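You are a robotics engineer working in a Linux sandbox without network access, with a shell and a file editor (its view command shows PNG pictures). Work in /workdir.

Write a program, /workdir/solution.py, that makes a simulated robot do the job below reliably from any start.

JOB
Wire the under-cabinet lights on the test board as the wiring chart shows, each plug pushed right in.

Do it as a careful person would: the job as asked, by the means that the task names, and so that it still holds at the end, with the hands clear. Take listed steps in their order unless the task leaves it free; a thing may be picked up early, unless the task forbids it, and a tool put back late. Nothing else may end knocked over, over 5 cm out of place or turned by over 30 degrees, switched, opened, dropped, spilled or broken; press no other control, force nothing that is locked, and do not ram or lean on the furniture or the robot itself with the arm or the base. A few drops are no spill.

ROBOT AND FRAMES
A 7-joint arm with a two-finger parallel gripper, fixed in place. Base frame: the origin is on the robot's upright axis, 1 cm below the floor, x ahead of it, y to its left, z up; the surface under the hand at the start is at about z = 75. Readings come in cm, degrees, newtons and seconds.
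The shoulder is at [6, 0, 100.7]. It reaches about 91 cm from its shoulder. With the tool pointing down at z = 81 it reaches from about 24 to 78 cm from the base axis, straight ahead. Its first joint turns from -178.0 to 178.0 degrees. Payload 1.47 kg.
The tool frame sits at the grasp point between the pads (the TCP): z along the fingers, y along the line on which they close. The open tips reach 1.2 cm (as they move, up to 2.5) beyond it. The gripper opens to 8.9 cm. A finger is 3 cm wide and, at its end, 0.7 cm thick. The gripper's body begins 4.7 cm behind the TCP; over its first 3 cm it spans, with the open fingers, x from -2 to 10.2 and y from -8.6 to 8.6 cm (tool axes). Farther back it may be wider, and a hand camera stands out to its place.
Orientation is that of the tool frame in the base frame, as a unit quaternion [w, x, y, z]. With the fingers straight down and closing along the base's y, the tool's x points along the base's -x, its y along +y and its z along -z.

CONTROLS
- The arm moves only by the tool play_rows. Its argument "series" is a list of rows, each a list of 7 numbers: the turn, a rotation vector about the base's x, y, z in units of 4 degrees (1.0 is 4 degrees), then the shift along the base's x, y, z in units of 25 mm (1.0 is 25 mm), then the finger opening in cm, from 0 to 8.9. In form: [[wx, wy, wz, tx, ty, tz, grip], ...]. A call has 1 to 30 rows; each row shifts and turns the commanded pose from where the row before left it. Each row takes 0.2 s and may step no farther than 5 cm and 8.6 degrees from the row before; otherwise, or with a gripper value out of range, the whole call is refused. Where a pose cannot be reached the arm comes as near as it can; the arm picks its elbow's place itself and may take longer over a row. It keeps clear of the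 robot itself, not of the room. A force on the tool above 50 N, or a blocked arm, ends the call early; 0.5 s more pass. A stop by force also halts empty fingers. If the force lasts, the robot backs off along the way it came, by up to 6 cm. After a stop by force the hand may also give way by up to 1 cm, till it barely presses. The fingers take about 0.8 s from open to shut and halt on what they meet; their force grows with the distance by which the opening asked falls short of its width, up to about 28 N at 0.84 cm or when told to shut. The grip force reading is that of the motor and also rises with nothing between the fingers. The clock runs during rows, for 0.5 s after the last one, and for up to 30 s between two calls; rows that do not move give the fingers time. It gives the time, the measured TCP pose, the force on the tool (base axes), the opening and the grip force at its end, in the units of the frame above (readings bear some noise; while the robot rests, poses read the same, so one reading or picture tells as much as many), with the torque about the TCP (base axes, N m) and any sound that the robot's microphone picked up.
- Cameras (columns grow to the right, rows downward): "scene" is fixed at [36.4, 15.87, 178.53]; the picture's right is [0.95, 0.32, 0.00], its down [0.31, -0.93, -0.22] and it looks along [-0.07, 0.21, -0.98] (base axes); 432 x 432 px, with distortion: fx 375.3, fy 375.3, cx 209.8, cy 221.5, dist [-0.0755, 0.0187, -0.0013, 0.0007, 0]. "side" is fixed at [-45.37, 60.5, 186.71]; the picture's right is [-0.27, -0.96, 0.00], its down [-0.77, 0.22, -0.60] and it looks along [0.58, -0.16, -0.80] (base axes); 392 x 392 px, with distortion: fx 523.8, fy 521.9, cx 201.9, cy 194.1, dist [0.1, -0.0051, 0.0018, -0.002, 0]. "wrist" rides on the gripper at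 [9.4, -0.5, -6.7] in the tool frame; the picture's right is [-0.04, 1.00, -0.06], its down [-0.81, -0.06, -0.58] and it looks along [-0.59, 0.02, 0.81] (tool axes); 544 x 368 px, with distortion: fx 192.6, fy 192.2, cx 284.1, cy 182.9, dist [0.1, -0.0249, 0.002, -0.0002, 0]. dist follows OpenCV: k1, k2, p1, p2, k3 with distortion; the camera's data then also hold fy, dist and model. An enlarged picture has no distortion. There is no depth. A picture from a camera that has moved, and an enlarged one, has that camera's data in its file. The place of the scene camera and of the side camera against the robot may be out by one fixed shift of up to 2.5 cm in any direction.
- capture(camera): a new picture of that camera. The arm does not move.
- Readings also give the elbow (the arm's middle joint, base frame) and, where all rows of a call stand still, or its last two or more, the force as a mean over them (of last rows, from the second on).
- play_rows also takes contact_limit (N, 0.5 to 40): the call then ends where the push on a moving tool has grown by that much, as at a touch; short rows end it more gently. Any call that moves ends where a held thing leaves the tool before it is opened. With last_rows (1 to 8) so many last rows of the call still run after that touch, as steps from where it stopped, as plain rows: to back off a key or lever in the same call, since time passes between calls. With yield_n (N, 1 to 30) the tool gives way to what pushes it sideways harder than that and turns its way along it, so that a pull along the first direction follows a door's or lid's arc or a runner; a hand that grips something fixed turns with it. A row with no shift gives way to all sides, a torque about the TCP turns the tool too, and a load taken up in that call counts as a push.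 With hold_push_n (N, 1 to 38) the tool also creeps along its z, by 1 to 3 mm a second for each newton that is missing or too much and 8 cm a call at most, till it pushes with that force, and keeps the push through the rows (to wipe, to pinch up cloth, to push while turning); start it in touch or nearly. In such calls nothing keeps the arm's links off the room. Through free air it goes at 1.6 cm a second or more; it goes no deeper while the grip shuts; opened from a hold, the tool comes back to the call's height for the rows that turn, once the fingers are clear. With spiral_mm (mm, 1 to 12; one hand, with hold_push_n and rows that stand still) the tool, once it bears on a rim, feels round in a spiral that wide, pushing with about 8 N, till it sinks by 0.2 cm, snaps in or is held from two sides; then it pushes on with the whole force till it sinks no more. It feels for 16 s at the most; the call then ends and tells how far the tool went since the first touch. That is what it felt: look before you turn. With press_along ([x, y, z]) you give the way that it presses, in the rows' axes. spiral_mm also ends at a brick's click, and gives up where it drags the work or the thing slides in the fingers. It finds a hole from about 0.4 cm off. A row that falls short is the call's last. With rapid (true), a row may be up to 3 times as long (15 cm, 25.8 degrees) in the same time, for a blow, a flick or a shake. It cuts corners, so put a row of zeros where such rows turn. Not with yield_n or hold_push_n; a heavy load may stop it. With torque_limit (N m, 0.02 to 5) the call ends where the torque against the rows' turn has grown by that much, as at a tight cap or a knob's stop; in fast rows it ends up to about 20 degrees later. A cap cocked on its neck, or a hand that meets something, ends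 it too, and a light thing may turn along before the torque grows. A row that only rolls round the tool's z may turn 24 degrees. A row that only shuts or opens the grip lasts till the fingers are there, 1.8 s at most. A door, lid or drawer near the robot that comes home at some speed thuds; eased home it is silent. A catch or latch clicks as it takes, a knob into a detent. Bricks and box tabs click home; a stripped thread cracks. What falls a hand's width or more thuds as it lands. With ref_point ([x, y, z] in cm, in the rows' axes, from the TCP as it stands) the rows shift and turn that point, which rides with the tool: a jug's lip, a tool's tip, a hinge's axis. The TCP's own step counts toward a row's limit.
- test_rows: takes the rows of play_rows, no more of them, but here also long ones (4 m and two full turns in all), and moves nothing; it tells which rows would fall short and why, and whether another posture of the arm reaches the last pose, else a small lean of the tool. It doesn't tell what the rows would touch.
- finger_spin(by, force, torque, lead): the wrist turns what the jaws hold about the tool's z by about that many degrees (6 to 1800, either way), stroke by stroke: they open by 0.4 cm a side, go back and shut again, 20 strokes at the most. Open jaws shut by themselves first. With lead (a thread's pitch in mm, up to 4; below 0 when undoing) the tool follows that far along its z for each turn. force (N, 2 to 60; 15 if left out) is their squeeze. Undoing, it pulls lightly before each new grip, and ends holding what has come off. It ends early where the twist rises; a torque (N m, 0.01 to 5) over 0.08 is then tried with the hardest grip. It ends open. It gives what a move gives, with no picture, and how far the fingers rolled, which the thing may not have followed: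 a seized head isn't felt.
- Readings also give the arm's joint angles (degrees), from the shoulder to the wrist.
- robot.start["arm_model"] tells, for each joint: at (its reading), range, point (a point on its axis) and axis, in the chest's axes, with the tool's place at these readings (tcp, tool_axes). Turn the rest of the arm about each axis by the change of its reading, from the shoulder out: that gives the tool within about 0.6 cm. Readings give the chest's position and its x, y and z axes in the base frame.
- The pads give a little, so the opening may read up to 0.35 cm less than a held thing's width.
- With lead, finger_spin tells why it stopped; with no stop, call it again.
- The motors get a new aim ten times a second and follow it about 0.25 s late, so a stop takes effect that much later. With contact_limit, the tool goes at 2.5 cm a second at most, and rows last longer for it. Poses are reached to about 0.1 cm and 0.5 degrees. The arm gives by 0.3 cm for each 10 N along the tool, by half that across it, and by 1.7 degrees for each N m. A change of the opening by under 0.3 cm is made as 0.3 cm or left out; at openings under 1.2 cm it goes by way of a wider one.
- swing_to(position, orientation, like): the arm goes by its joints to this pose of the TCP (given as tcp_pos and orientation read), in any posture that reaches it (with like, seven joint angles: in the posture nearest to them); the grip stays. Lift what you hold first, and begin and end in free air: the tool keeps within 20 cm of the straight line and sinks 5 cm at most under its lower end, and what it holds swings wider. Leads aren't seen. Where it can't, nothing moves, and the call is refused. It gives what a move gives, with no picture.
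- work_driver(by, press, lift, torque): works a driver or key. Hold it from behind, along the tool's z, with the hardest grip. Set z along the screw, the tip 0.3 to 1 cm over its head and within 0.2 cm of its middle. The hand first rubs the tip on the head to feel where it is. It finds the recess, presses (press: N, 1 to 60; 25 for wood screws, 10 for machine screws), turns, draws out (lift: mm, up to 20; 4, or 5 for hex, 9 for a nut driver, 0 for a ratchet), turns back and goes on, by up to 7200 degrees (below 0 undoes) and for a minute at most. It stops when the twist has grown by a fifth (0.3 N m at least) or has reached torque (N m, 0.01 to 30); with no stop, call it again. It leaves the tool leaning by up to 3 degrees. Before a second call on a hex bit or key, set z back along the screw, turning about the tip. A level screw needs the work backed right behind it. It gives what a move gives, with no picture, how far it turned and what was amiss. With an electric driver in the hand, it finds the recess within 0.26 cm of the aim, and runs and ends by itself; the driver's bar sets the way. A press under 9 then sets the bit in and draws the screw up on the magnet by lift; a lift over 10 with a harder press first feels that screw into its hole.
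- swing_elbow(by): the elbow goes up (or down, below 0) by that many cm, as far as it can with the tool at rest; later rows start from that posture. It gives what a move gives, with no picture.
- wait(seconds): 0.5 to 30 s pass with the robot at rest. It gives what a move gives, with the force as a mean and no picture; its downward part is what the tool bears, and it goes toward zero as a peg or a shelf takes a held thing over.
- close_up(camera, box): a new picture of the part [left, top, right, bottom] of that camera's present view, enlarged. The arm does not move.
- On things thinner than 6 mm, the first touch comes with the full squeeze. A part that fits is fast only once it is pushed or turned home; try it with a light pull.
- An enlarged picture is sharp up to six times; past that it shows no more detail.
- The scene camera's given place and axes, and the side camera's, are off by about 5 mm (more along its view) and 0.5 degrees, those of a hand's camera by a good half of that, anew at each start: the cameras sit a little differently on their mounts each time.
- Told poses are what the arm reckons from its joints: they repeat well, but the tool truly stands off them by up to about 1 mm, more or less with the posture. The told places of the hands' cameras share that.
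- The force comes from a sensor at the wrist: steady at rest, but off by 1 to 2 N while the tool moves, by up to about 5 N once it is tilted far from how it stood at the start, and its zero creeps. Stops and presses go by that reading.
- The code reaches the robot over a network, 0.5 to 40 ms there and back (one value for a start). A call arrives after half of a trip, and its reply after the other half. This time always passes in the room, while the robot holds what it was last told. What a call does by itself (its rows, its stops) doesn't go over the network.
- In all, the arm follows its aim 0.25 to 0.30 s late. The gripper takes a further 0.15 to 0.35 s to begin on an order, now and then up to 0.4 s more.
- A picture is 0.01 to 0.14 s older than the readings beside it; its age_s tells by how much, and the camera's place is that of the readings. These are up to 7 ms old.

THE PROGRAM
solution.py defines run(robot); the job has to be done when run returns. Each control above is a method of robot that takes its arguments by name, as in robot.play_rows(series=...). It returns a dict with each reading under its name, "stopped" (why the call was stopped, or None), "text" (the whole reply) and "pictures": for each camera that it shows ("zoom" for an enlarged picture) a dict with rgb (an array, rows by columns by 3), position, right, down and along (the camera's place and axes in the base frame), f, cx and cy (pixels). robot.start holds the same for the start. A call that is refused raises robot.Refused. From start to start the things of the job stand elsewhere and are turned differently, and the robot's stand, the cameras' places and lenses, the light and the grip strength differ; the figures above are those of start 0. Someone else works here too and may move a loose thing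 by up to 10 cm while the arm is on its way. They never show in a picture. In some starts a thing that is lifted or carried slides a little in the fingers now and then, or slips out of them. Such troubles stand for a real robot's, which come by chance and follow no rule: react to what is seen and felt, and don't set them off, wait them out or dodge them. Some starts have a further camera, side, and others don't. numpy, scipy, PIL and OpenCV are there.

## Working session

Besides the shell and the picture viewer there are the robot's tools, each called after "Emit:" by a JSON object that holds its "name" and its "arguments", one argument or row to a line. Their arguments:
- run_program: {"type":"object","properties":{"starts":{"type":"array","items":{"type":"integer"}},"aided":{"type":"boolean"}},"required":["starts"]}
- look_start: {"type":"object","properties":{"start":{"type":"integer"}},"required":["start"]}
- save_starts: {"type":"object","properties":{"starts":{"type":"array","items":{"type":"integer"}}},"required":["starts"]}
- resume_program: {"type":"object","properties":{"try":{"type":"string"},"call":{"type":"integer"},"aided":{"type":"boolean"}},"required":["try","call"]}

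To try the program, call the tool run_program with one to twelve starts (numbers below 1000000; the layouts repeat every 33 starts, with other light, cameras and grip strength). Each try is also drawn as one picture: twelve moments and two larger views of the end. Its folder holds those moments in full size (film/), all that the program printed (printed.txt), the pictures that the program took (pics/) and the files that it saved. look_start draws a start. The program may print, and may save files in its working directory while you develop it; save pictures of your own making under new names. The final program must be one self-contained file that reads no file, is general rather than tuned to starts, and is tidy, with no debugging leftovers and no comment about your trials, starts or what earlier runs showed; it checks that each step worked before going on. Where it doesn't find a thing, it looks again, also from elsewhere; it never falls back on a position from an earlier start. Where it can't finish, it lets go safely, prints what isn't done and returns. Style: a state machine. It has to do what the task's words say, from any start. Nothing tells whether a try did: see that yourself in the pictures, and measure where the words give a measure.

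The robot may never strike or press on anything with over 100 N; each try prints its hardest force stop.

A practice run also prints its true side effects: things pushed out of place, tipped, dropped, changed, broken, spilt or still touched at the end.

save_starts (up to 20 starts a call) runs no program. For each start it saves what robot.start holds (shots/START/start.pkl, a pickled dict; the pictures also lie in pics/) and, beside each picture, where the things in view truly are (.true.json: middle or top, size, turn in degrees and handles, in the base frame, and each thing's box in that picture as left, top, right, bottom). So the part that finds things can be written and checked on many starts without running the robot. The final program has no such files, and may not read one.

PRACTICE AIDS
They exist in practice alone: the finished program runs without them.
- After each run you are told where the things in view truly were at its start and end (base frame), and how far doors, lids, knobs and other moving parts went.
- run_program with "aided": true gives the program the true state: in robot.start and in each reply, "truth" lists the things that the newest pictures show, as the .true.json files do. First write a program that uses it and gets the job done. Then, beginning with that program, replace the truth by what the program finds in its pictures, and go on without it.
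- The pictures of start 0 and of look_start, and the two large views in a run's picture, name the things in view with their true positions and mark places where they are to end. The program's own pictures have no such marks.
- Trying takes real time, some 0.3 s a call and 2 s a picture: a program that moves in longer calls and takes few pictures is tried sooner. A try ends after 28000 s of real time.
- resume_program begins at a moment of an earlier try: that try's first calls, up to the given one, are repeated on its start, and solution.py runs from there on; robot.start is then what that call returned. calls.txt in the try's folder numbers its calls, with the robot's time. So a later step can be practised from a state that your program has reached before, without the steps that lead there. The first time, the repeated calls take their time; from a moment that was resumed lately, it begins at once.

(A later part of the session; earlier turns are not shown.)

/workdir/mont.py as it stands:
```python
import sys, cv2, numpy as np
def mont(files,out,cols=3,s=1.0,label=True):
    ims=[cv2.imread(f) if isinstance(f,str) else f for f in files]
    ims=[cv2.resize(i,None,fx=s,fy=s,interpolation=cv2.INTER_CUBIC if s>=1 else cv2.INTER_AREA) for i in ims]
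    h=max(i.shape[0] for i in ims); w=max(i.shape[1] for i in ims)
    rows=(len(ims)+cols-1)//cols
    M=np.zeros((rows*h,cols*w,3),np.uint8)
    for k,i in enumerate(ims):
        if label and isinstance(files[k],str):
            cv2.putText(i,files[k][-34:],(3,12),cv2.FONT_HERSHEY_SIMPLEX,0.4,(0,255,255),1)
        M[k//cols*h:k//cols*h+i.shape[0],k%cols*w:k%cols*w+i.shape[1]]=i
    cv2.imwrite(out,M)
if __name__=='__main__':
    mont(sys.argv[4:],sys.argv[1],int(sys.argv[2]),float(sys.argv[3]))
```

```bash
cd /workdir && mkdir -p src && cat > src/10_core.py <<'E'
import itertools

import cv2
import numpy as np
from scipy import ndimage as ndi
from scipy.optimize import least_squares
from scipy.spatial.transform import Rotation

UP = np.array([0.0, 0.0, 1.0])
SHOULDER = np.array([6.0, 0.0, 100.7])
NOMINAL_TABLE_Z = 74.5
TIP_REACH = 2.5
FINGER_HALF_WIDTH = 1.5
FINGER_THICKNESS = 0.7


def unit(v):
    return v / np.linalg.norm(v, axis=-1, keepdims=True)


def turn(axis, degrees):
    return Rotation.from_rotvec(unit(np.asarray(axis, float)) * np.radians(degrees)).as_matrix()


def sample(image, px, outside=None):
    """Bilinear samples of an image at a 2-D array of (column, row) places."""
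    px = np.asarray(px, np.float32)
    mode = cv2.BORDER_REPLICATE if outside is None else cv2.BORDER_CONSTANT
    return cv2.remap(image, px[..., 0], px[..., 1], cv2.INTER_LINEAR, borderMode=mode, borderValue=outside or 0)


def shifted(image, dx, dy):
    """The image as seen from (dx, dy) further on."""
    return cv2.warpAffine(image, np.array([[1, 0, -dx], [0, 1, -dy]], float), image.shape[1::-1],
                          borderMode=cv2.BORDER_REPLICATE)


def disc(radius):
    size = 2 * int(round(radius)) + 1
    return cv2.getStructuringElement(cv2.MORPH_ELLIPSE, (size, size))


class Camera:
    """A picture with the pose and the lens of the camera that took it."""

    def __init__(self, picture):
        self.rgb = np.asarray(picture["rgb"])
        self.size = np.array(self.rgb.shape[1::-1])
        self.pos = np.array(picture["position"], float)
        left, _, right = np.linalg.svd(np.array([picture["right"], picture["down"], picture["along"]], float))
        self.axes = left @ right
        self.focal = np.array([picture["f"], picture.get("fy", picture["f"])], float)
        self.centre = np.array([picture["cx"], picture["cy"]], float)
        self.dist = np.array(picture.get("dist", np.zeros(5)), float)

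    def placed(self, pos, axes):
        other = object.__new__(Camera)
        other.__dict__.update(self.__dict__, pos=pos, axes=axes)
        return other

    def project(self, points):
        q = (np.asarray(points, float) - self.pos) @ self.axes.T
        xy = q[..., :2] / np.maximum(q[..., 2:], 1e-3)
        if self.dist.any():
            k1, k2, p1, p2, k3 = self.dist
            x, y = xy[..., 0], xy[..., 1]
            r2 = np.minimum(x * x + y * y, 3.0)
            gain = 1 + k1 * r2 + k2 * r2 ** 2 + k3 * r2 ** 3
            xy = np.stack([x * gain + 2 * p1 * x * y + p2 * (r2 + 2 * x * x),
                           y * gain + p1 * (r2 + 2 * y * y) + 2 * p2 * x * y], -1)
        return xy * self.focal + self.centre

    def ray(self, px):
        """Viewing directions of pixels of an enlarged (undistorted) picture."""
        xy = (np.asarray(px, float) - self.centre) / self.focal
        return unit(np.concatenate([xy, np.ones_like(xy[..., :1])], -1) @ self.axes)

    def on_plane(self, px, point, normal=UP):
        ray = self.ray(px)
        return self.pos + ray * (((point - self.pos) @ normal) / (ray @ normal))[..., None]

    def margin(self, px):
        """How far pixels lie inside the picture."""
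        return np.minimum(px, self.size - 1 - px).min(-1)


def tool_axes(forward, pitch=0.0):
    """Fingers down with the camera's side toward `forward`, leaning that way by `pitch` degrees."""
    f = unit(np.array([forward[0], forward[1], 0.0]))
    c, s = np.cos(np.radians(pitch)), np.sin(np.radians(pitch))
    x, z = f * c + UP * s, f * s - UP * c
    return np.column_stack([x, np.cross(z, x), z])


class Hand:
    """The robot's controls, in terms of poses of the tool and of its camera."""

    def __init__(self, robot):
        self.robot = robot
        self.reading = robot.start
        self.grip = min(8.9, robot.start["finger_gap"])
        self.lens = Camera(robot.start["pictures"]["wrist"])
        self.eye_pos = self.axes.T @ (self.lens.pos - self.pos)
        self.eye_axes = self.lens.axes @ self.axes
        model = robot.start["arm_model"]
        joints, tool_z = np.array(model["point"]), np.array(model["axis"][6])
        flange = np.array(model["tcp"]) - joints[5]
        self.hand_length = flange @ tool_z
        self.wrist_offset = np.linalg.norm(flange - tool_z * self.hand_length)
        self.arm_length = np.linalg.norm(joints[3] - joints[1]) + np.linalg.norm(joints[5] - joints[3])

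    @property
    def pos(self):
        return np.array(self.reading["tcp_pos"], float)

    @property
    def axes(self):
        w, x, y, z = self.reading["orientation"]
        return Rotation.from_quat([x, y, z, w]).as_matrix()

    @property
    def force(self):
        return np.array(self.reading["wrist_force"], float)

    @property
    def gap(self):
        return self.reading["finger_gap"]

    def stretch(self, pos, axes):
        """The wrist's distance from the shoulder at this pose, as a share of the arm's length."""
        q = pos - axes[:, 2] * self.hand_length - SHOULDER
        along = q @ axes[:, 2]
        across = np.linalg.norm(q - along * axes[:, 2]) - self.wrist_offset
        return np.hypot(along, across) / self.arm_length

    def reaches(self, pos, axes):
        return 0.2 < self.stretch(pos, axes) < 0.975

    def play(self, rows, **options):
        for i in range(0, len(rows), 30):
            self.reading = self.robot.play_rows(series=rows[i:i + 30], **options)
            if self.reading["stopped"]:
                return False
        return True

    def rows(self, poses, step):
        pos, axes, rows = self.pos, self.axes, []
        for next_pos, next_axes in poses:
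            shift = next_pos - pos
            spin = np.degrees(Rotation.from_matrix(next_axes @ axes.T).as_rotvec())
            n = int(np.ceil(max(1, np.linalg.norm(shift) / step, np.linalg.norm(spin) / 8)))
            rows += [[*map(float, spin / n / 4), *map(float, shift / n / 2.5), float(self.grip)]] * n
            pos, axes = next_pos, next_axes
        return rows

    def still(self, count):
        return [[0.0] * 6 + [float(self.grip)]] * count

    def move(self, pos, axes=None, step=4.0, rest=0, via=(), **options):
        """Goes in straight lines by way of the poses `via`; False if something stopped it."""
        goal = (pos, self.axes if axes is None else axes)
        return self.play(self.rows([*via, goal], step) + self.still(rest), **options)

    def set_grip(self, opening):
        self.grip = opening
        self.play(self.still(3))

    def eye(self, pos=None, axes=None):
        """The wrist camera as it stands at a pose of the tool, or at the present one."""
        pos, axes = (self.pos, self.axes) if pos is None else (pos, axes)
        return self.lens.placed(pos + axes @ self.eye_pos, self.eye_axes @ axes.T)

    def close_up(self, target, zoom):
        """An enlarged wrist picture round a point, with the pose as the robot tells it."""
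        half = self.lens.size / 2 / zoom
        middle = np.clip(self.eye().project(target), half, self.lens.size - half)
        box = [int(round(x)) for x in (*(middle - half), *(middle + half))]
        return Camera(self.robot.close_up(camera="wrist", box=box)["pictures"]["zoom"])


def corrected(camera, mount):
    """The camera with the error of its mount (a shift and a turn in its own axes) taken out."""
    return camera.placed(camera.pos + mount[:3] @ camera.axes,
                         Rotation.from_rotvec(mount[3:]).as_matrix().T @ camera.axes)


E
cat > src/20_board.py <<'E'
# ---------------------------------------------------------------------------------------------- the board

# The parts as seen from above: place along the board, then shapes painted in order as
# (round, distance behind the sockets' face, half width, half depth, brightness in blue).
PARTS = [
    (-22.3, [(False, 2.8, 5.7, 2.8, 0.05)]),
    (-10.2, [(False, 3.6, 4.4, 3.6, 1.0)]),
    (0.0, [(True, 3.9, 3.3, 3.3, 0.05), (True, 3.9, 2.6, 2.6, 1.0), (False, 3.9, 0.8, 0.8, 0.15)]),
    (14.1, [(False, 2.6, 8.0, 2.6, 0.7)]),
    (28.0, [(True, 3.9, 2.6, 2.6, 1.0), (False, 3.9, 0.8, 0.8, 0.15)]),
    (37.0, [(False, 7.6, 1.6, 7.6, 1.0), (False, 1.8, 0.9, 0.9, 0.15)]),
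    (44.0, [(False, 12.2, 1.6, 12.2, 1.0), (False, 1.8, 0.9, 0.9, 0.15)]),
]
SOCKET_SPACING = np.array([-19.0, -12.0, -8.0, 0.0, 8.0, 11.0, 14.0, 17.0, 20.0, 28.0, 37.0, 44.0])
SOCKET_RADIUS = 0.29
SOCKET_HEIGHT = 3.1


def part_template(shapes, cell):
    _, depth, half_width, half_depth, _ = shapes[0]
    fine = 4
    counts = [(2 * int(round(half / cell)) + 1) * fine for half in (half_width + 1.3, half_depth + 1.0)]
    u, v = np.meshgrid(*[(np.arange(n) - (n - 1) / 2) * cell / fine for n in counts])
    image = np.full(u.shape, 0.3, np.float32)
    for is_round, middle, a, b, level in shapes:
        dv = v + depth - middle
        image[np.hypot(u, dv) < a if is_round else (abs(u) < a) & (abs(dv) < b)] = level
    image = cv2.resize(image, None, fx=1 / fine, fy=1 / fine, interpolation=cv2.INTER_AREA)
    return cv2.GaussianBlur(image, (0, 0), 0.6), depth


def find_board(camera):
    """The rough place of the black puck's socket and the direction of the row of parts, or None."""
    cell, height = 0.5, NOMINAL_TABLE_Z + 4.0
    blue = cv2.GaussianBlur(camera.rgb[..., 2].astype(np.float32), (0, 0), 0.8)
    x, y = np.meshgrid(*[np.arange(-120, 120, cell)] * 2)
    plan = sample(blue, camera.project(np.dstack([x, y, np.full(x.shape, height)])), outside=100)
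    plan += np.random.default_rng(0).normal(0, 3, plan.shape).astype(np.float32)
    grid = np.dstack(np.meshgrid(np.arange(-90, 90, cell), np.arange(25, 120, cell)))
    templates = [(place, *part_template(shapes, cell)) for place, shapes in PARTS]
    best_score, best_hits = 0, None
    for yaw in np.radians(np.arange(-180, 180, 2.0)):
        frame = np.array([[np.sin(yaw), -np.cos(yaw)], [np.cos(yaw), np.sin(yaw)]])
        image = sample(plan, (grid @ frame + 120) / cell)
        maps = []
        for place, template, depth in templates:
            h, w = np.array(template.shape) // 2
            match = cv2.copyMakeBorder(cv2.matchTemplate(image, template, cv2.TM_CCOEFF_NORMED),
                                       h, h, w, w, cv2.BORDER_CONSTANT)
            maps.append(shifted(match, place / cell, depth / cell))
        total = sum(np.maximum(cv2.dilate(m, np.ones((3, 7))), 0.3) for m in maps)
        if total.max() > best_score:
            i, j = np.unravel_index(total.argmax(), total.shape)
            near = np.s_[max(i - 2, 0):i + 3, max(j - 4, 0):j + 5]
            best_score = total.max()
            best_hits = np.array([[place, *((grid[near].reshape(-1, 2)[m[near].argmax()] + [place, 0]) @ frame),
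                                   m[near].max()] for (place, _), m in zip(PARTS, maps)])
    hits = best_hits[best_hits[:, 3] > 0.6]
    if len(hits) < 4 or best_score < 4.2:
        return None
    along, origin = np.polyfit(hits[:, 0], hits[:, 1:3], 1)
    return np.append(origin, NOMINAL_TABLE_Z + SOCKET_HEIGHT), unit(np.append(along, 0))


def find_holes(camera, origin, along):
    """Round dark holes in the upright plane through the sockets: (pixel, rough place) of each."""
    cell, normal = 0.025, np.cross(UP, along)
    middle = camera.on_plane(camera.size / 2, origin, normal)
    corner = origin + along * ((middle - origin) @ along - 14) - UP * 6
    frame = np.array([along, UP]) * cell
    px = camera.project(corner + np.dstack(np.meshgrid(np.arange(1120), np.arange(480))) @ frame)
    face = sample(np.log(cv2.GaussianBlur(camera.rgb.astype(np.float32).mean(2), (0, 0), 0.7) + 15), px)
    rim, core = cv2.dilate(face, disc(4)), cv2.dilate(face, disc(5))
    contrast = np.min([shifted(rim, 13 * np.cos(a), 13 * np.sin(a)) for a in np.arange(12) * np.pi / 6], 0) - core
    blobs, count = ndi.label((contrast > 0.12) & (camera.margin(px) > 14))
    angles, radii = np.arange(48) * np.pi / 24, np.arange(4, 19, 0.25)
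    spokes = np.column_stack([np.cos(angles), np.sin(angles)])
    shape = np.column_stack([np.ones(48), spokes, np.cos(2 * angles), np.sin(2 * angles)])
    holes = []
    for row, column in ndi.center_of_mass(contrast, blobs, range(1, count + 1)):
        centre = np.array([column, row])
        for _ in range(2):
            profiles = sample(face, centre + spokes[:, None] * radii[:, None])
            edge = radii[ndi.gaussian_filter1d(profiles, 2, axis=1, order=1).argmax(1)]
            fit = np.linalg.lstsq(shape, edge, rcond=None)[0]
            centre = centre + fit[1:3]
        scale = SOCKET_RADIUS / (fit[0] * cell)
        if np.std(edge - shape @ fit) < 0.5 and np.hypot(*fit[3:]) < 1.0 and 0.72 < scale < 1.4:
            point = corner + centre @ frame
            holes.append((camera.project(point), camera.pos + (point - camera.pos) * scale))
    return holes


class Board:
    """The row of sockets, fitted together with the error of the wrist camera's mount."""

    def __init__(self, origin, along):
        self.origin, self.along = origin, along
        self.sockets = origin + SOCKET_SPACING[:, None] * along
        self.mount = np.zeros(6)
        self.sightings = []
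        self.first_guess = np.append(origin, np.arctan2(along[1], along[0]))

    @property
    def inward(self):
        return np.cross(UP, self.along)

    def point(self, u, v, z):
        """The point u along the board and v toward it from the black puck's socket, at height z."""
        return np.append((self.origin + u * self.along + v * self.inward)[:2], z)

    def flat(self, points):
        return (np.asarray(points) - self.origin) @ np.column_stack([self.along, self.inward])

    def add_views(self, cameras):
        """Takes in pictures from one place; tells how many sockets they showed."""
        holes = [(camera, px, place) for camera in cameras
                 for px, place in find_holes(corrected(camera, self.mount), self.origin, self.along)]
        if not holes:
            return 0
        eye = corrected(cameras[0], self.mount).pos
        places = np.array([place for _, _, place in holes])
        rays = unit(places - eye)
        slack = 1.5 if self.sightings else 5.0
        best_score, best = 0, []
        for shift in (places[:, None] - self.sockets).reshape(-1, 3):
            if np.linalg.norm(shift) < slack + 1.5:
                offsets = self.sockets + shift - places[:, None]
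                miss = np.hypot(np.linalg.norm(np.cross(offsets, rays[:, None]), axis=2) / 0.6,
                                np.linalg.norm(offsets, axis=2) / 3.0)
                score = np.maximum(1 - miss.min(1) ** 2, 0).sum() - 0.1 * np.linalg.norm(shift)
                if score > best_score:
                    best_score = score
                    best = [(*hole, row.argmin()) for hole, row in zip(holes, miss) if row.min() < 1]
        if len({s[3] for s in best}) < (1 if self.sightings else 3):
            return 0
        self.sightings += best
        self.fit()
        return len(best)

    def fit(self):
        axes = np.array([s[0].axes for s in self.sightings])
        eyes = np.array([s[0].pos for s in self.sightings])
        rays = np.array([s[0].axes @ s[0].ray(s[1]) for s in self.sightings])
        places = np.array([s[2] for s in self.sightings])
        index = np.array([s[3] for s in self.sightings])

        def unpack(x):
            along = np.array([np.cos(x[3]), np.sin(x[3]), 0])
            return along, x[:3] + (1 + x[4]) * SOCKET_SPACING[:, None] * along + x[11:].reshape(-1, 3)

        def misses(x):
            turned = np.einsum("ni,nij->nj", Rotation.from_rotvec(x[8:11]).apply(rays), axes)
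            return np.cross(unpack(x)[1][index] - eyes - x[5:8] @ axes, turned)

        def residuals(x):
            return np.concatenate([misses(x).ravel() / 0.03, (unpack(x)[1][index] - places).ravel() / 1.5,
                                   (x[:4] - self.first_guess) / [4, 4, 2, 0.03], x[4:5] / 0.02,
                                   x[5:8] / 0.3, x[8:11] / 0.006, x[11:] / 0.15])

        start = np.concatenate([self.origin, [np.arctan2(self.along[1], self.along[0]), 0], self.mount, np.zeros(36)])
        x = least_squares(residuals, start, loss="soft_l1", f_scale=2.0, x_scale="jac").x
        self.origin, self.mount = x[:3], x[5:11]
        self.along, self.sockets = unpack(x)
        self.misses = np.linalg.norm(misses(x), axis=1)

    def unsure(self):
        """The sockets that have not yet been seen well from two sides."""
        rays = [[] for _ in self.sockets]
        for (camera, px, _, index), miss in zip(self.sightings, self.misses):
            if miss < 0.15:
                rays[index].append(camera.ray(px))
        return [i for i, r in enumerate(rays) if not r or (np.array(r) @ np.array(r).T).min() > np.cos(np.radians(25))]


E
cat > e3.py <<'E'
import pickle, time
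LOG=open('log.txt','w'); np.set_printoptions(precision=3,suppress=True,linewidth=200)
def log(*a): print(*a,file=LOG,flush=True)
def look_pose(hand, eye, axes):
    out=unit((eye-SHOULDER)*[1,1,0])
    for lean in range(0,45,5):
        R=turn(np.cross(out,UP),lean)@axes
        p=eye-R@hand.eye_pos
        if hand.stretch(p,R)<0.96: break
    return p,R
def survey(hand,board):
    for side,stations in ((1,[-14,-1,12,25,36]),(-1,[47,36,22,8,-8])):
        for u in stations:
            f=-side*board.along*np.cos(np.radians(20))-board.inward*np.sin(np.radians(20))
            p,R=look_pose(hand,board.point(u,-13,board.origin[2]+14),tool_axes(f))
            via=[((hand.pos+p)/2-board.inward*6+UP*2,tool_axes(board.inward,10))] if u==stations[0] else []
            hand.move(p,R,via=via,rest=1)
            cams=[hand.close_up(board.point(np.clip(u+side*du,-17,42),0,board.origin[2]),3.5) for du in (-2,10)]
            n=board.add_views(cams)
            log(side,u,n,hand.pos-p,hand.reading['joint angles'],board.origin,board.mount[:3])
    log(board.unsure(),np.bincount([s[3] for s in board.sightings]),np.sqrt(np.mean(board.misses**2)),board.misses.max(),np.degrees(board.mount[3:]))
    log(board.flat(board.sockets).T-[SOCKET_SPACING,0*SOCKET_SPACING],board.sockets[:,2])
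def run(robot):
    hand=Hand(robot);hand.grip=2.2
    board=Board(*find_board(Camera(robot.start['pictures']['scene'])))
    survey(hand,board)
    truth=[t for t in robot.start['truth'] if 'plug' in t['name']]
    F=np.array([board.along,board.inward,UP])
    def st(tag,ref=np.zeros(3)):
        r=hand.reading
        extra=[l for l in r['text'].split('\n') if l.split(':')[0] not in ('time','tcp_pos','orientation','wrist_force','wrist_torque','finger_gap','finger_force','joint angles','elbow','chest position','chest axes',"joints allow a turn about the tool's z of")]
        log(tag,r['time'],F@(hand.pos-ref),'F',np.round(F@hand.force,1),'gap',hand.gap,r['finger_force'],r['stopped'],extra)
    tz=np.median([t['foot_top_z'][0] for t in truth])
    for k,(pi,si,pitch,off) in enumerate([(2,2,0,(0,0)),(1,0,25,(0,0)),(4,5,10,(0.15,0.15)),(5,6,10,(0.1,-0.1))]):
        t=truth[pi];a=np.radians(t['yaw']+90);f=np.array([np.cos(a),np.sin(a),0]);c=np.array(t['centre'])
        R=tool_axes(f,pitch);s,co=np.sin(np.radians(pitch)),np.cos(np.radians(pitch))
        tip=c+f*2.1;tip[2]=tz+0.56
        p=tip-f*(0.95+0.25+2.5*s+1.5*co);p[2]=tz+2.5*co+1.5*s
        hand.grip=2.2
        hand.move(p+UP*4,R,rest=1);st('above',p)
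        hand.close_up(c,4)
        hand.move(p+UP*0.6,R,rest=2);st('near',p)
        hand.move(p-UP*0.4,R,step=0.1,contact_limit=3);st('touch',p)
        hand.play(hand.still(2));st('rest',p)
        hand.move(hand.pos+UP*0.15,R,rest=1);st('up',p)
        hand.set_grip(0);st('grip',p)
        tipt=hand.axes.T@(tip-hand.pos);tipt[1]=0
        hand.close_up(tip,4)
        hand.move(hand.pos+UP*3.5,R,step=1.5);st('lift',p)
        R=tool_axes(board.inward,pitch);g=board.sockets[si]-R@tipt+off[0]*board.along+off[1]*UP
        hand.move(g-board.inward*2.5+UP,R,step=2,rest=1);st('front',g)
        hand.close_up(hand.pos+R@tipt,4)
        hand.move(g-board.inward*0.5,R,step=1,rest=2);st('front',g)
        hand.move(g-board.inward*0.3,R,step=1,rest=2);st('front',g)
        hand.close_up(hand.pos+R@tipt,4)
        if k==2:
            hand.play(hand.still(10),hold_push_n=30,spiral_mm=4,press_along=list(map(float,board.inward)));st('spiral',g)
        else:
            for d in np.arange(-0.1,2.2,0.2):
                hand.play([[0,0,0,*map(float,board.inward*0.2/2.5),0]]+hand.still(2));st('in %.1f'%d,g)
                if -hand.force@board.inward>33:break
        hand.close_up(hand.pos+R@tipt,4)
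        hand.play(hand.still(2));st('rest',g)
        hand.set_grip(1.9);st('open',g)
        hand.move(hand.pos+UP*4-board.inward*1);st('away',g)
        p,R=look_pose(hand,board.sockets[si]-board.inward*3+UP*16,tool_axes(board.inward,20))
        hand.move(p,R);hand.close_up(board.sockets[si],4)
        r=robot.capture(camera='wrist')
        log([(F@(np.array(t['centre'])-board.sockets[si]),t['yaw'],t['tilt']) for t in r['truth'] if 'plug' in t['name'] and np.linalg.norm(t['centre']-board.sockets[si])<4])
E
cat src/10_core.py src/20_board.py e3.py > solution.py
```

```text
(no output)
```

Emit:
{"name": "run_program", "arguments": {
  "starts": [0],
  "aided": true
}}

```text
start 0: the program ran to its end; ended at 166 s after 152 calls; force stops 0; side effects: none; picture: runs/006_start0/film.png
truly, at the start (base frame, cm): black lead middle [0.3, 55.9, 75.2]; black lead plug middle [7.2, 66.1, 75.5], turned -57.0 degrees; black lead plug middle [10.6, 57.4, 75.5], turned -59.0 degrees; black lead middle [19.5, 37.6, 75.2]; black lead plug middle [20.2, 47.6, 75.5], turned -56.0 degrees; black lead plug middle [27.6, 46.0, 75.5], turned -6.0 degrees; white lead middle [34.4, 38.0, 75.3]; white lead plug middle [35.3, 49.5, 75.5], turned -23.0 degrees; white lead plug middle [41.9, 46.6, 75.6], turned -22.0 degrees; white lead middle [37.6, 37.7, 75.4]; white lead plug middle [45.2, 40.9, 75.7], turned -117.0 degrees; white lead plug middle [48.5, 39.3, 75.5], turned -65.0 degrees; white lead middle [36.5, 29.2, 75.5]; white lead plug middle [46.1, 32.7, 75.6], turned -100.0 degrees; white lead plug middle [47.5, 28.6, 75.5], turned -70.0 degrees; white lead middle [50.0, 20.2, 75.2]
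truly, at the end (base frame, cm): black lead middle [13.5, 57.7, 75.2]; black lead plug middle [7.4, 67.6, 75.5], turned -2.0 degrees; black lead plug middle [21.9, 67.9, 75.5], turned -30.0 degrees; black lead middle [22.3, 49.3, 75.2]; black lead plug middle [30.1, 60.6, 75.6], turned -63.0 degrees; black lead plug middle [32.7, 47.6, 75.5], turned -49.0 degrees; white lead middle [36.5, 38.9, 75.6]; white lead plug middle [35.3, 49.5, 75.5], turned -23.0 degrees; white lead plug middle [47.6, 47.1, 75.7], turned -41.0 degrees; white lead middle [37.6, 37.6, 75.4]; white lead plug middle [45.2, 40.9, 75.7], turned -116.0 degrees; white lead plug middle [48.5, 39.3, 75.5], turned -64.0 degrees; white lead middle [36.5, 29.1, 75.5]; white lead plug middle [46.2, 32.8, 75.6], turned -96.0 degrees; white lead plug middle [47.5, 28.6, 75.5], turned -70.0 degrees; white lead middle [50.0, 20.2, 75.2]
```

```bash
cd /workdir; R=$(ls -d runs/* | tail -1); cat $R/log.txt | cut -c1-330; python3 mont.py v/a.png 5 0.65 $(ls $R/pics/*zoom.png | tail -n +21)
```

```text
1 -14 0 [-0.03   0.076  0.121] [38.3, 39.3, 36.7, 89.0, -26.0, 60.4, -79.8] [40.511 60.041 77.6  ] [0. 0. 0.]
1 -1 0 [-0.04  -0.01  -0.109] [24.6, 35.6, 36.3, 94.9, -24.1, 57.7, -93.0] [40.511 60.041 77.6  ] [0. 0. 0.]
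1 12 3 [ 0.1   -0.016  0.011] [14.3, 36.9, 34.3, 91.9, -23.3, 58.7, -106.4] [38.453 57.969 77.569] [ 0.043 -0.005  0.072]
1 25 1 [ 0.009 -0.053 -0.028] [3.1, 36.9, 32.7, 91.5, -22.1, 57.8, -118.8] [38.391 57.925 77.46 ] [0.058 0.009 0.112]
1 36 2 [-0.059  0.012  0.041] [1.6, 47.9, 29.3, 71.7, -23.5, 66.3, -129.6] [38.343 57.674 77.734] [ 0.098 -0.01   0.202]
-1 47 3 [-0.014  0.029  0.077] [29.6, 35.6, -5.7, 86.5, 3.9, 58.0, 80.7] [38.008 57.541 77.607] [-0.136 -0.25   0.102]
-1 36 2 [-0.078  0.015 -0.056] [38.6, 27.1, -4.1, 100.6, 2.3, 52.3, 91.3] [38.043 57.498 77.599] [-0.194 -0.274  0.154]
-1 22 4 [0.028 0.025 0.042] [49.7, 22.8, -0.8, 106.9, 0.3, 50.2, 106.8] [38.105 57.577 77.427] [-0.195 -0.346  0.262]
-1 8 4 [ 0.045 -0.084  0.004] [60.8, 24.9, 2.9, 104.2, -1.7, 51.0, 122.7] [38.22  57.654 77.349] [-0.221 -0.381  0.337]
-1 -8 3 [-0.054  0.023 -0.068] [73.7, 35.2, 5.7, 88.1, -3.8, 56.8, 139.0] [38.312 57.725 77.301] [-0.219 -0.43   0.38 ]
[0, 1, 3, 7, 8, 9] [1 1 2 1 2 3 2 1 1 1 5 2] 0.014273058170133449 0.037001935121347536 [-0.056  0.073  0.008]
[[ 0.214 -0.04   0.021 -0.033 -0.034 -0.06  -0.065 -0.104 -0.026 -0.068 -0.047 -0.07 ]
 [ 0.156  0.072  0.061  0.007 -0.101 -0.105 -0.121 -0.081 -0.105 -0.047  0.059  0.252]] [77.288 77.38  77.326 77.304 77.284 77.272 77.284 77.24  77.223 77.235 77.351 77.43 ]
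above 37.5 [0.057 0.053 3.96 ] F [ 0.3 -0.2  0. ] gap 2.2 0.1 None []
near 38.6 [-0.034  0.07   0.63 ] F [ 0.1 -0.1 -0.2] gap 2.2 0.1 None ['mean force: [0.31, 0.36, -0.6]']
touch 41.0 [ 0.037 -0.002 -0.04 ] F [ 0.2 -0.1  0.2] gap 2.2 0.2 stopped in row 9: the force on the tool changed by as much as was asked; the commanded pose now lies on the row's line, as far along as the tool got ["stopped in row 9: the force on the tool changed by as much as was asked; the commanded pose now lies on the row's 
rest 42.0 [ 0.03   0.006 -0.04 ] F [0.1 0.2 0. ] gap 2.2 0.1 None ['mean force: [0.08, -0.03, 0.08]']
up 42.9 [ 0.021 -0.014  0.07 ] F [-0.  -0.1 -0.1] gap 2.2 0.0 None []
grip 44.6 [ 0.021 -0.014  0.07 ] F [ 0.1 -0.1  0. ] gap 1.12 27.8 None ['mean force: [0.0, -0.03, -0.05]']
lift 45.8 [ 0.054 -0.039  3.67 ] F [-0.1 -0.1 -0.5] gap 1.12 28.0 None []
front 48.1 [-0.038 -2.479  0.935] F [ 0.2 -0.2 -0.5] gap 1.12 27.6 None []
front 49.7 [-0.008 -0.519  0.085] F [ 0.1 -0.  -0.4] gap 1.12 28.6 None ['mean force: [0.1, -0.16, -0.17]']
front 50.8 [-0.042 -0.316 -0.035] F [ 0.   0.  -0.3] gap 1.12 28.2 None ['mean force: [0.17, -0.02, -0.31]']
in -0.1 52.0 [-0.025 -0.097 -0.025] F [ 0.4 -0.2 -0.2] gap 1.12 28.0 None ['mean force: [0.0, -0.21, -0.17]']
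in 0.1 53.1 [-0.043  0.068 -0.035] F [ 0.5 -1.3 -0.1] gap 1.12 27.9 None ['mean force: [-0.34, -0.9, 0.03]']
in 0.3 54.2 [-0.071  0.071 -0.085] F [ 0.8 -5.9  1.3] gap 1.12 28.2 None ['mean force: [-3.07, -5.31, 1.38]']
in 0.5 55.4 [-0.083  0.087 -0.085] F [  1.7 -10.8   2.6] gap 1.12 27.4 None ['mean force: [-5.47, -9.57, 2.65]']
in 0.7 56.5 [-0.113  0.076 -0.155] F [  2.2 -15.3   3.9] gap 1.12 27.6 None ['mean force: [-7.77, -13.26, 3.89]']
in 0.9 57.7 [-0.174  0.104 -0.225] F [  3.1 -21.4   5.6] gap 1.12 28.2 None ['mean force: [-10.84, -18.52, 5.56]']
in 1.1 58.8 [-0.18   0.112 -0.215] F [  4.2 -26.2   7.4] gap 1.12 27.5 None ['mean force: [-12.91, -22.65, 7.18]']
in 1.3 59.9 [-0.172  0.118 -0.215] F [  4.2 -27.9   8. ] gap 1.12 27.7 None ['mean force: [-14.22, -24.31, 8.09]']
in 1.5 61.1 [-0.17   0.274 -0.325] F [  5.2 -30.8   7.7] gap 1.12 28.3 None ['mean force: [-15.32, -27.53, 7.83]']
in 1.7 62.2 [-0.168  0.416 -0.395] F [  5.3 -31.    7. ] gap 1.12 28.3 None ['mean force: [-15.48, -27.96, 7.12]']
in 1.9 63.3 [-0.179  0.574 -0.505] F [  4.5 -31.4   5.9] gap 1.12 27.9 None ['mean force: [-16.13, -27.43, 5.93]']
in 2.1 64.5 [-0.211  0.933 -0.715] F [  3.6 -27.1   3. ] gap 1.12 28.1 None ['mean force: [-14.17, -23.58, 2.84]']
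rest 65.4 [-0.211  0.933 -0.715] F [  3.6 -27.    3. ] gap 1.12 27.7 None ['mean force: [-14.08, -23.35, 2.99]']
open 67.6 [-0.219  0.927 -0.715] F [0.1 0.1 0. ] gap 1.93 0.1 None ['mean force: [-0.06, 0.03, -0.06]']
away 68.7 [-0.021  1.175  4.005] F [0.  0.3 0.2] gap 1.93 0.0 None []
[(array([-0.227, -2.955, -1.726]), -63.0, 90)]
above 71.5 [-0.22  -0.047  3.99 ] F [0.2 0.3 0.2] gap 2.2 0.1 None []
near 72.7 [0.062 0.05  0.56 ] F [ 0.3 -0.2  0.1] gap 2.2 0.1 None ['mean force: [0.35, 0.05, -0.4]']
touch 75.0 [-0.017 -0.012 -0.05 ] F [ 0.  -0.2  0.3] gap 2.2 0.1 stopped in row 9: the force on the tool changed by as much as was asked; the commanded pose now lies on the row's line, as far along as the tool got ["stopped in row 9: the force on the tool changed by as much as was asked; the commanded pose now lies on the row's 
rest 75.9 [-0.015  0.002 -0.05 ] F [-0.1 -0.2  0. ] gap 2.2 0.1 None ['mean force: [-0.12, -0.14, 0.14]']
up 76.8 [ 0.012 -0.015  0.04 ] F [ 0.1 -0.  -0.1] gap 2.2 0.0 None []
grip 78.6 [ 0.019 -0.009  0.04 ] F [ 0.1 -0.  -0.1] gap 1.12 27.6 None ['mean force: [0.11, -0.15, -0.07]']
lift 79.7 [0.046 0.038 3.65 ] F [ 0.   0.  -0.1] gap 1.12 27.5 None []
front 82.0 [-0.037 -2.499  0.95 ] F [-0.  -0.1 -0.1] gap 1.12 27.9 None []
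front 83.6 [ 0.045 -0.523 -0.05 ] F [0.2 0.1 0. ] gap 1.12 27.6 None ['mean force: [0.12, 0.06, -0.24]']
front 84.7 [-0.002 -0.304  0.01 ] F [ 0.  -0.2 -0.2] gap 1.12 28.2 None ['mean force: [-0.11, 0.05, 0.04]']
in -0.1 85.8 [-0.051 -0.1    0.   ] F [ 0.1 -0.  -0.3] gap 1.12 27.9 None ['mean force: [0.0, -0.06, -0.2]']
in 0.1 87.0 [-0.09  -0.067 -0.04 ] F [ 0.8 -3.7  0.5] gap 1.12 28.2 None ['mean force: [-1.63, -3.39, 0.49]']
in 0.3 88.1 [-0.146 -0.061 -0.08 ] F [ 1.5 -7.4  1.3] gap 1.12 28.0 None ['mean force: [-3.34, -7.05, 1.34]']
in 0.5 89.3 [-0.173 -0.044 -0.1  ] F [  2.4 -11.4   2. ] gap 1.12 27.6 None ['mean force: [-5.03, -9.99, 1.84]']
in 0.7 90.4 [-0.201 -0.041 -0.12 ] F [  3.1 -14.2   2.8] gap 1.12 27.6 None ['mean force: [-6.52, -13.17, 2.77]']
in 0.9 91.5 [-0.277 -0.025 -0.21 ] F [  3.1 -18.1   3.7] gap 1.12 27.6 None ['mean force: [-8.78, -16.23, 3.83]']
in 1.1 92.7 [-0.304 -0.008 -0.26 ] F [  3.8 -21.3   5.1] gap 1.12 27.7 None ['mean force: [-10.38, -19.07, 5.14]']
in 1.3 93.8 [-0.334  0.045 -0.29 ] F [  4.6 -25.    5.3] gap 1.12 28.1 None ['mean force: [-12.26, -22.36, 5.31]']
in 1.5 94.9 [-0.337  0.081 -0.32 ] F [  4.7 -27.3   5.8] gap 1.12 27.4 None ['mean force: [-13.38, -24.11, 5.79]']
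in 1.7 96.1 [-0.349  0.161 -0.35 ] F [  5.1 -30.8   6.1] gap 1.12 27.8 None ['mean force: [-15.16, -27.12, 5.92]']
in 1.9 97.2 [-0.306  0.426 -0.5  ] F [  5.2 -29.9   5.5] gap 1.12 28.0 None ['mean force: [-14.28, -26.01, 4.9]']
in 2.1 98.3 [-0.323  0.464 -0.52 ] F [  6.4 -32.6   6.2] gap 1.12 27.9 None ['mean force: [-15.33, -29.31, 6.23]']
rest 99.3 [-0.323  0.464 -0.52 ] F [  6.2 -32.6   5.4] gap 1.12 27.7 None ['mean force: [-15.34, -29.19, 5.77]']
open 101.5 [-0.283  0.445 -0.55 ] F [ 0.1  0.1 -0.1] gap 1.93 0.1 None ['mean force: [0.02, 0.02, -0.05]']
away 103.2 [-0.005  1.154  3.97 ] F [ 0.3 -0.   0. ] gap 1.93 0.1 None []
[(array([-0.383, -2.484, -1.788]), -30.0, 90)]
above 107.1 [ 0.021 -0.034  3.978] F [ 0.1 -0.1 -0.3] gap 2.2 0.1 None []
near 108.2 [-0.034  0.243  1.098] F [-0.1  0.3  6.7] gap 2.2 0.1 None ['mean force: [0.03, 0.37, 5.82]']
touch 109.7 [-0.095  0.399  1.098] F [0.2 0.  0.6] gap 2.2 0.1 stopped in row 5: the force on the tool changed by as much as was asked; the commanded pose now lies on the row's line, as far along as the tool got ["stopped in row 5: the force on the tool changed by as much as was asked; the commanded pose now lies on the row's li
rest 110.6 [-0.081  0.397  1.098] F [ 0.  -0.2  0.2] gap 2.2 0.1 None ['mean force: [0.19, -0.11, 0.41]']
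up 111.5 [-0.092  0.363  1.148] F [ 0.1 -0.  -0.3] gap 2.2 0.1 None []
grip 113.1 [-0.092  0.363  1.148] F [ 0.3 -0.  -0.2] gap 0.0 21.6 None ['mean force: [0.19, -0.18, -0.24]']
lift 114.2 [-0.109  0.336  4.728] F [0.4 0.2 0. ] gap 0.0 20.8 None []
front 116.1 [ 0.04  -2.511  0.984] F [ 0.2  0.1 -0.1] gap 0.0 21.6 None []
front 117.7 [ 0.038 -0.462  0.034] F [ 0.1  0.1 -0.2] gap 0.0 21.8 None ['mean force: [0.14, 0.19, -0.24]']
front 118.8 [-0.059 -0.309 -0.016] F [ 0.2 -0.1 -0.4] gap 0.0 21.8 None ['mean force: [0.09, -0.21, -0.33]']
spiral 127.8 [-0.996  0.875 -0.256] F [-0.2 -8.6 -0.1] gap 0.0 21.6 None ['mean force: [-4.52, -5.53, 2.04]', 'the tool went since the first touch: [-0.78, 0.67, -0.23]']
rest 128.7 [-0.996  0.875 -0.256] F [-0.2 -8.9 -0.1] gap 0.0 21.8 None ['mean force: [-5.62, -6.71, -0.16]']
open 131.1 [-0.997  0.861 -0.216] F [-0.4 -0.6  0. ] gap 1.87 0.1 None ['mean force: [-0.53, -0.13, -0.14]']
away 132.0 [-0.872  0.193  3.974] F [-0.1 -0.1 -0.3] gap 1.87 0.1 None []
[]
above 134.5 [-0.001  0.047  3.998] F [ 0.   0.1 -0.1] gap 2.2 0.0 None []
near 135.6 [-0.006  0.069  0.588] F [ 0.1  0.1 -0.3] gap 2.2 0.0 None ['mean force: [0.25, 0.13, -0.5]']
touch 138.0 [ 0.071 -0.01  -0.052] F [0.2 0.2 0.2] gap 2.2 0.0 stopped in row 9: the force on the tool changed by as much as was asked; the commanded pose now lies on the row's line, as far along as the tool got ["stopped in row 9: the force on the tool changed by as much as was asked; the commanded pose now lies on the row's li
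rest 138.9 [ 0.065 -0.002 -0.052] F [ 0.   0.1 -0.2] gap 2.2 0.1 None ['mean force: [0.19, 0.11, -0.13]']
up 139.9 [ 0.047 -0.029  0.068] F [-0.1  0.  -0.2] gap 2.2 0.0 None []
grip 141.4 [ 0.047 -0.029  0.058] F [-0.1 -0.1  0. ] gap 1.12 27.6 None ['mean force: [-0.17, 0.12, -0.08]']
lift 142.5 [ 0.068 -0.038  3.648] F [0.3 0.1 0. ] gap 1.12 27.8 None []
front 143.9 [-0.029 -2.456  0.934] F [ 0.   0.  -0.5] gap 1.12 28.4 None []
front 145.4 [-0.003 -0.538  0.034] F [ 0.2  0.2 -0.3] gap 1.12 28.1 None ['mean force: [0.33, -0.02, -0.28]']
front 146.6 [ 0.023 -0.299  0.034] F [-0.1 -0.1 -0.3] gap 1.12 28.1 None ['mean force: [0.07, 0.02, -0.13]']
in -0.1 147.7 [ 0.06  -0.089  0.034] F [ 0.1 -0.1 -0.3] gap 1.12 28.4 None ['mean force: [-0.09, -0.09, -0.18]']
in 0.1 148.9 [ 0.052  0.096 -0.006] F [-0.1 -1.3 -0.2] gap 1.12 28.0 None ['mean force: [-0.67, -0.65, -0.09]']
in 0.3 150.0 [ 0.046  0.104 -0.036] F [ 0.2 -6.9  1.8] gap 1.12 27.9 None ['mean force: [-4.0, -5.41, 1.73]']
in 0.5 151.1 [ 0.074  0.101 -0.146] F [  0.2 -11.5   2.9] gap 1.12 27.6 None ['mean force: [-7.1, -8.79, 3.0]']
in 0.7 152.3 [ 0.074  0.101 -0.136] F [  0.1 -15.5   4.8] gap 1.12 28.2 None ['mean force: [-9.55, -12.12, 4.71]']
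in 0.9 153.4 [ 0.076  0.115 -0.116] F [ -0.1 -21.1   7.2] gap 1.12 28.3 None ['mean force: [-13.25, -16.42, 7.23]']
in 1.1 154.5 [ 0.077  0.129 -0.106] F [ -0.2 -26.1   9.4] gap 1.12 28.1 None ['mean force: [-16.45, -20.06, 9.43]']
in 1.3 155.7 [ 0.079  0.143 -0.106] F [ -0.  -29.4  10.7] gap 1.12 27.7 None ['mean force: [-18.38, -22.72, 10.65]']
in 1.5 156.8 [ 0.076  0.307 -0.206] F [ -0.5 -31.4  10. ] gap 1.12 28.2 None ['mean force: [-20.07, -24.27, 10.17]']
in 1.7 157.9 [ 0.072  0.471 -0.306] F [ -0.7 -31.4   9. ] gap 1.12 27.3 None ['mean force: [-20.34, -24.39, 9.39]']
in 1.9 159.1 [ 0.05   0.659 -0.416] F [ -0.1 -31.5   7.9] gap 1.12 27.8 None ['mean force: [-19.94, -24.66, 8.1]']
in 2.1 160.2 [ 0.045  0.808 -0.506] F [ -0.3 -31.3   6.6] gap 1.12 28.0 None ['mean force: [-19.91, -24.47, 6.71]']
rest 161.2 [ 0.045  0.808 -0.506] F [ -0.6 -31.4   6.5] gap 1.12 27.6 None ['mean force: [-19.82, -24.2, 6.44]']
open 163.7 [ 0.088  0.804 -0.516] F [ 0.  -0.2 -0.1] gap 1.93 0.1 None ['mean force: [0.02, -0.18, 0.03]']
away 164.7 [0.014 1.168 4.024] F [0. 0. 0.] gap 1.93 0.1 None []
[(array([-0.042, -2.358, -1.584]), -41.0, 80)]
```

```bash
cd /workdir && R=$(ls -d runs/* | tail -1); python3 mont.py v/b.png 5 0.6 $(ls $R/pics/*zoom.png | head -20)
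```

```text
(no output)
```

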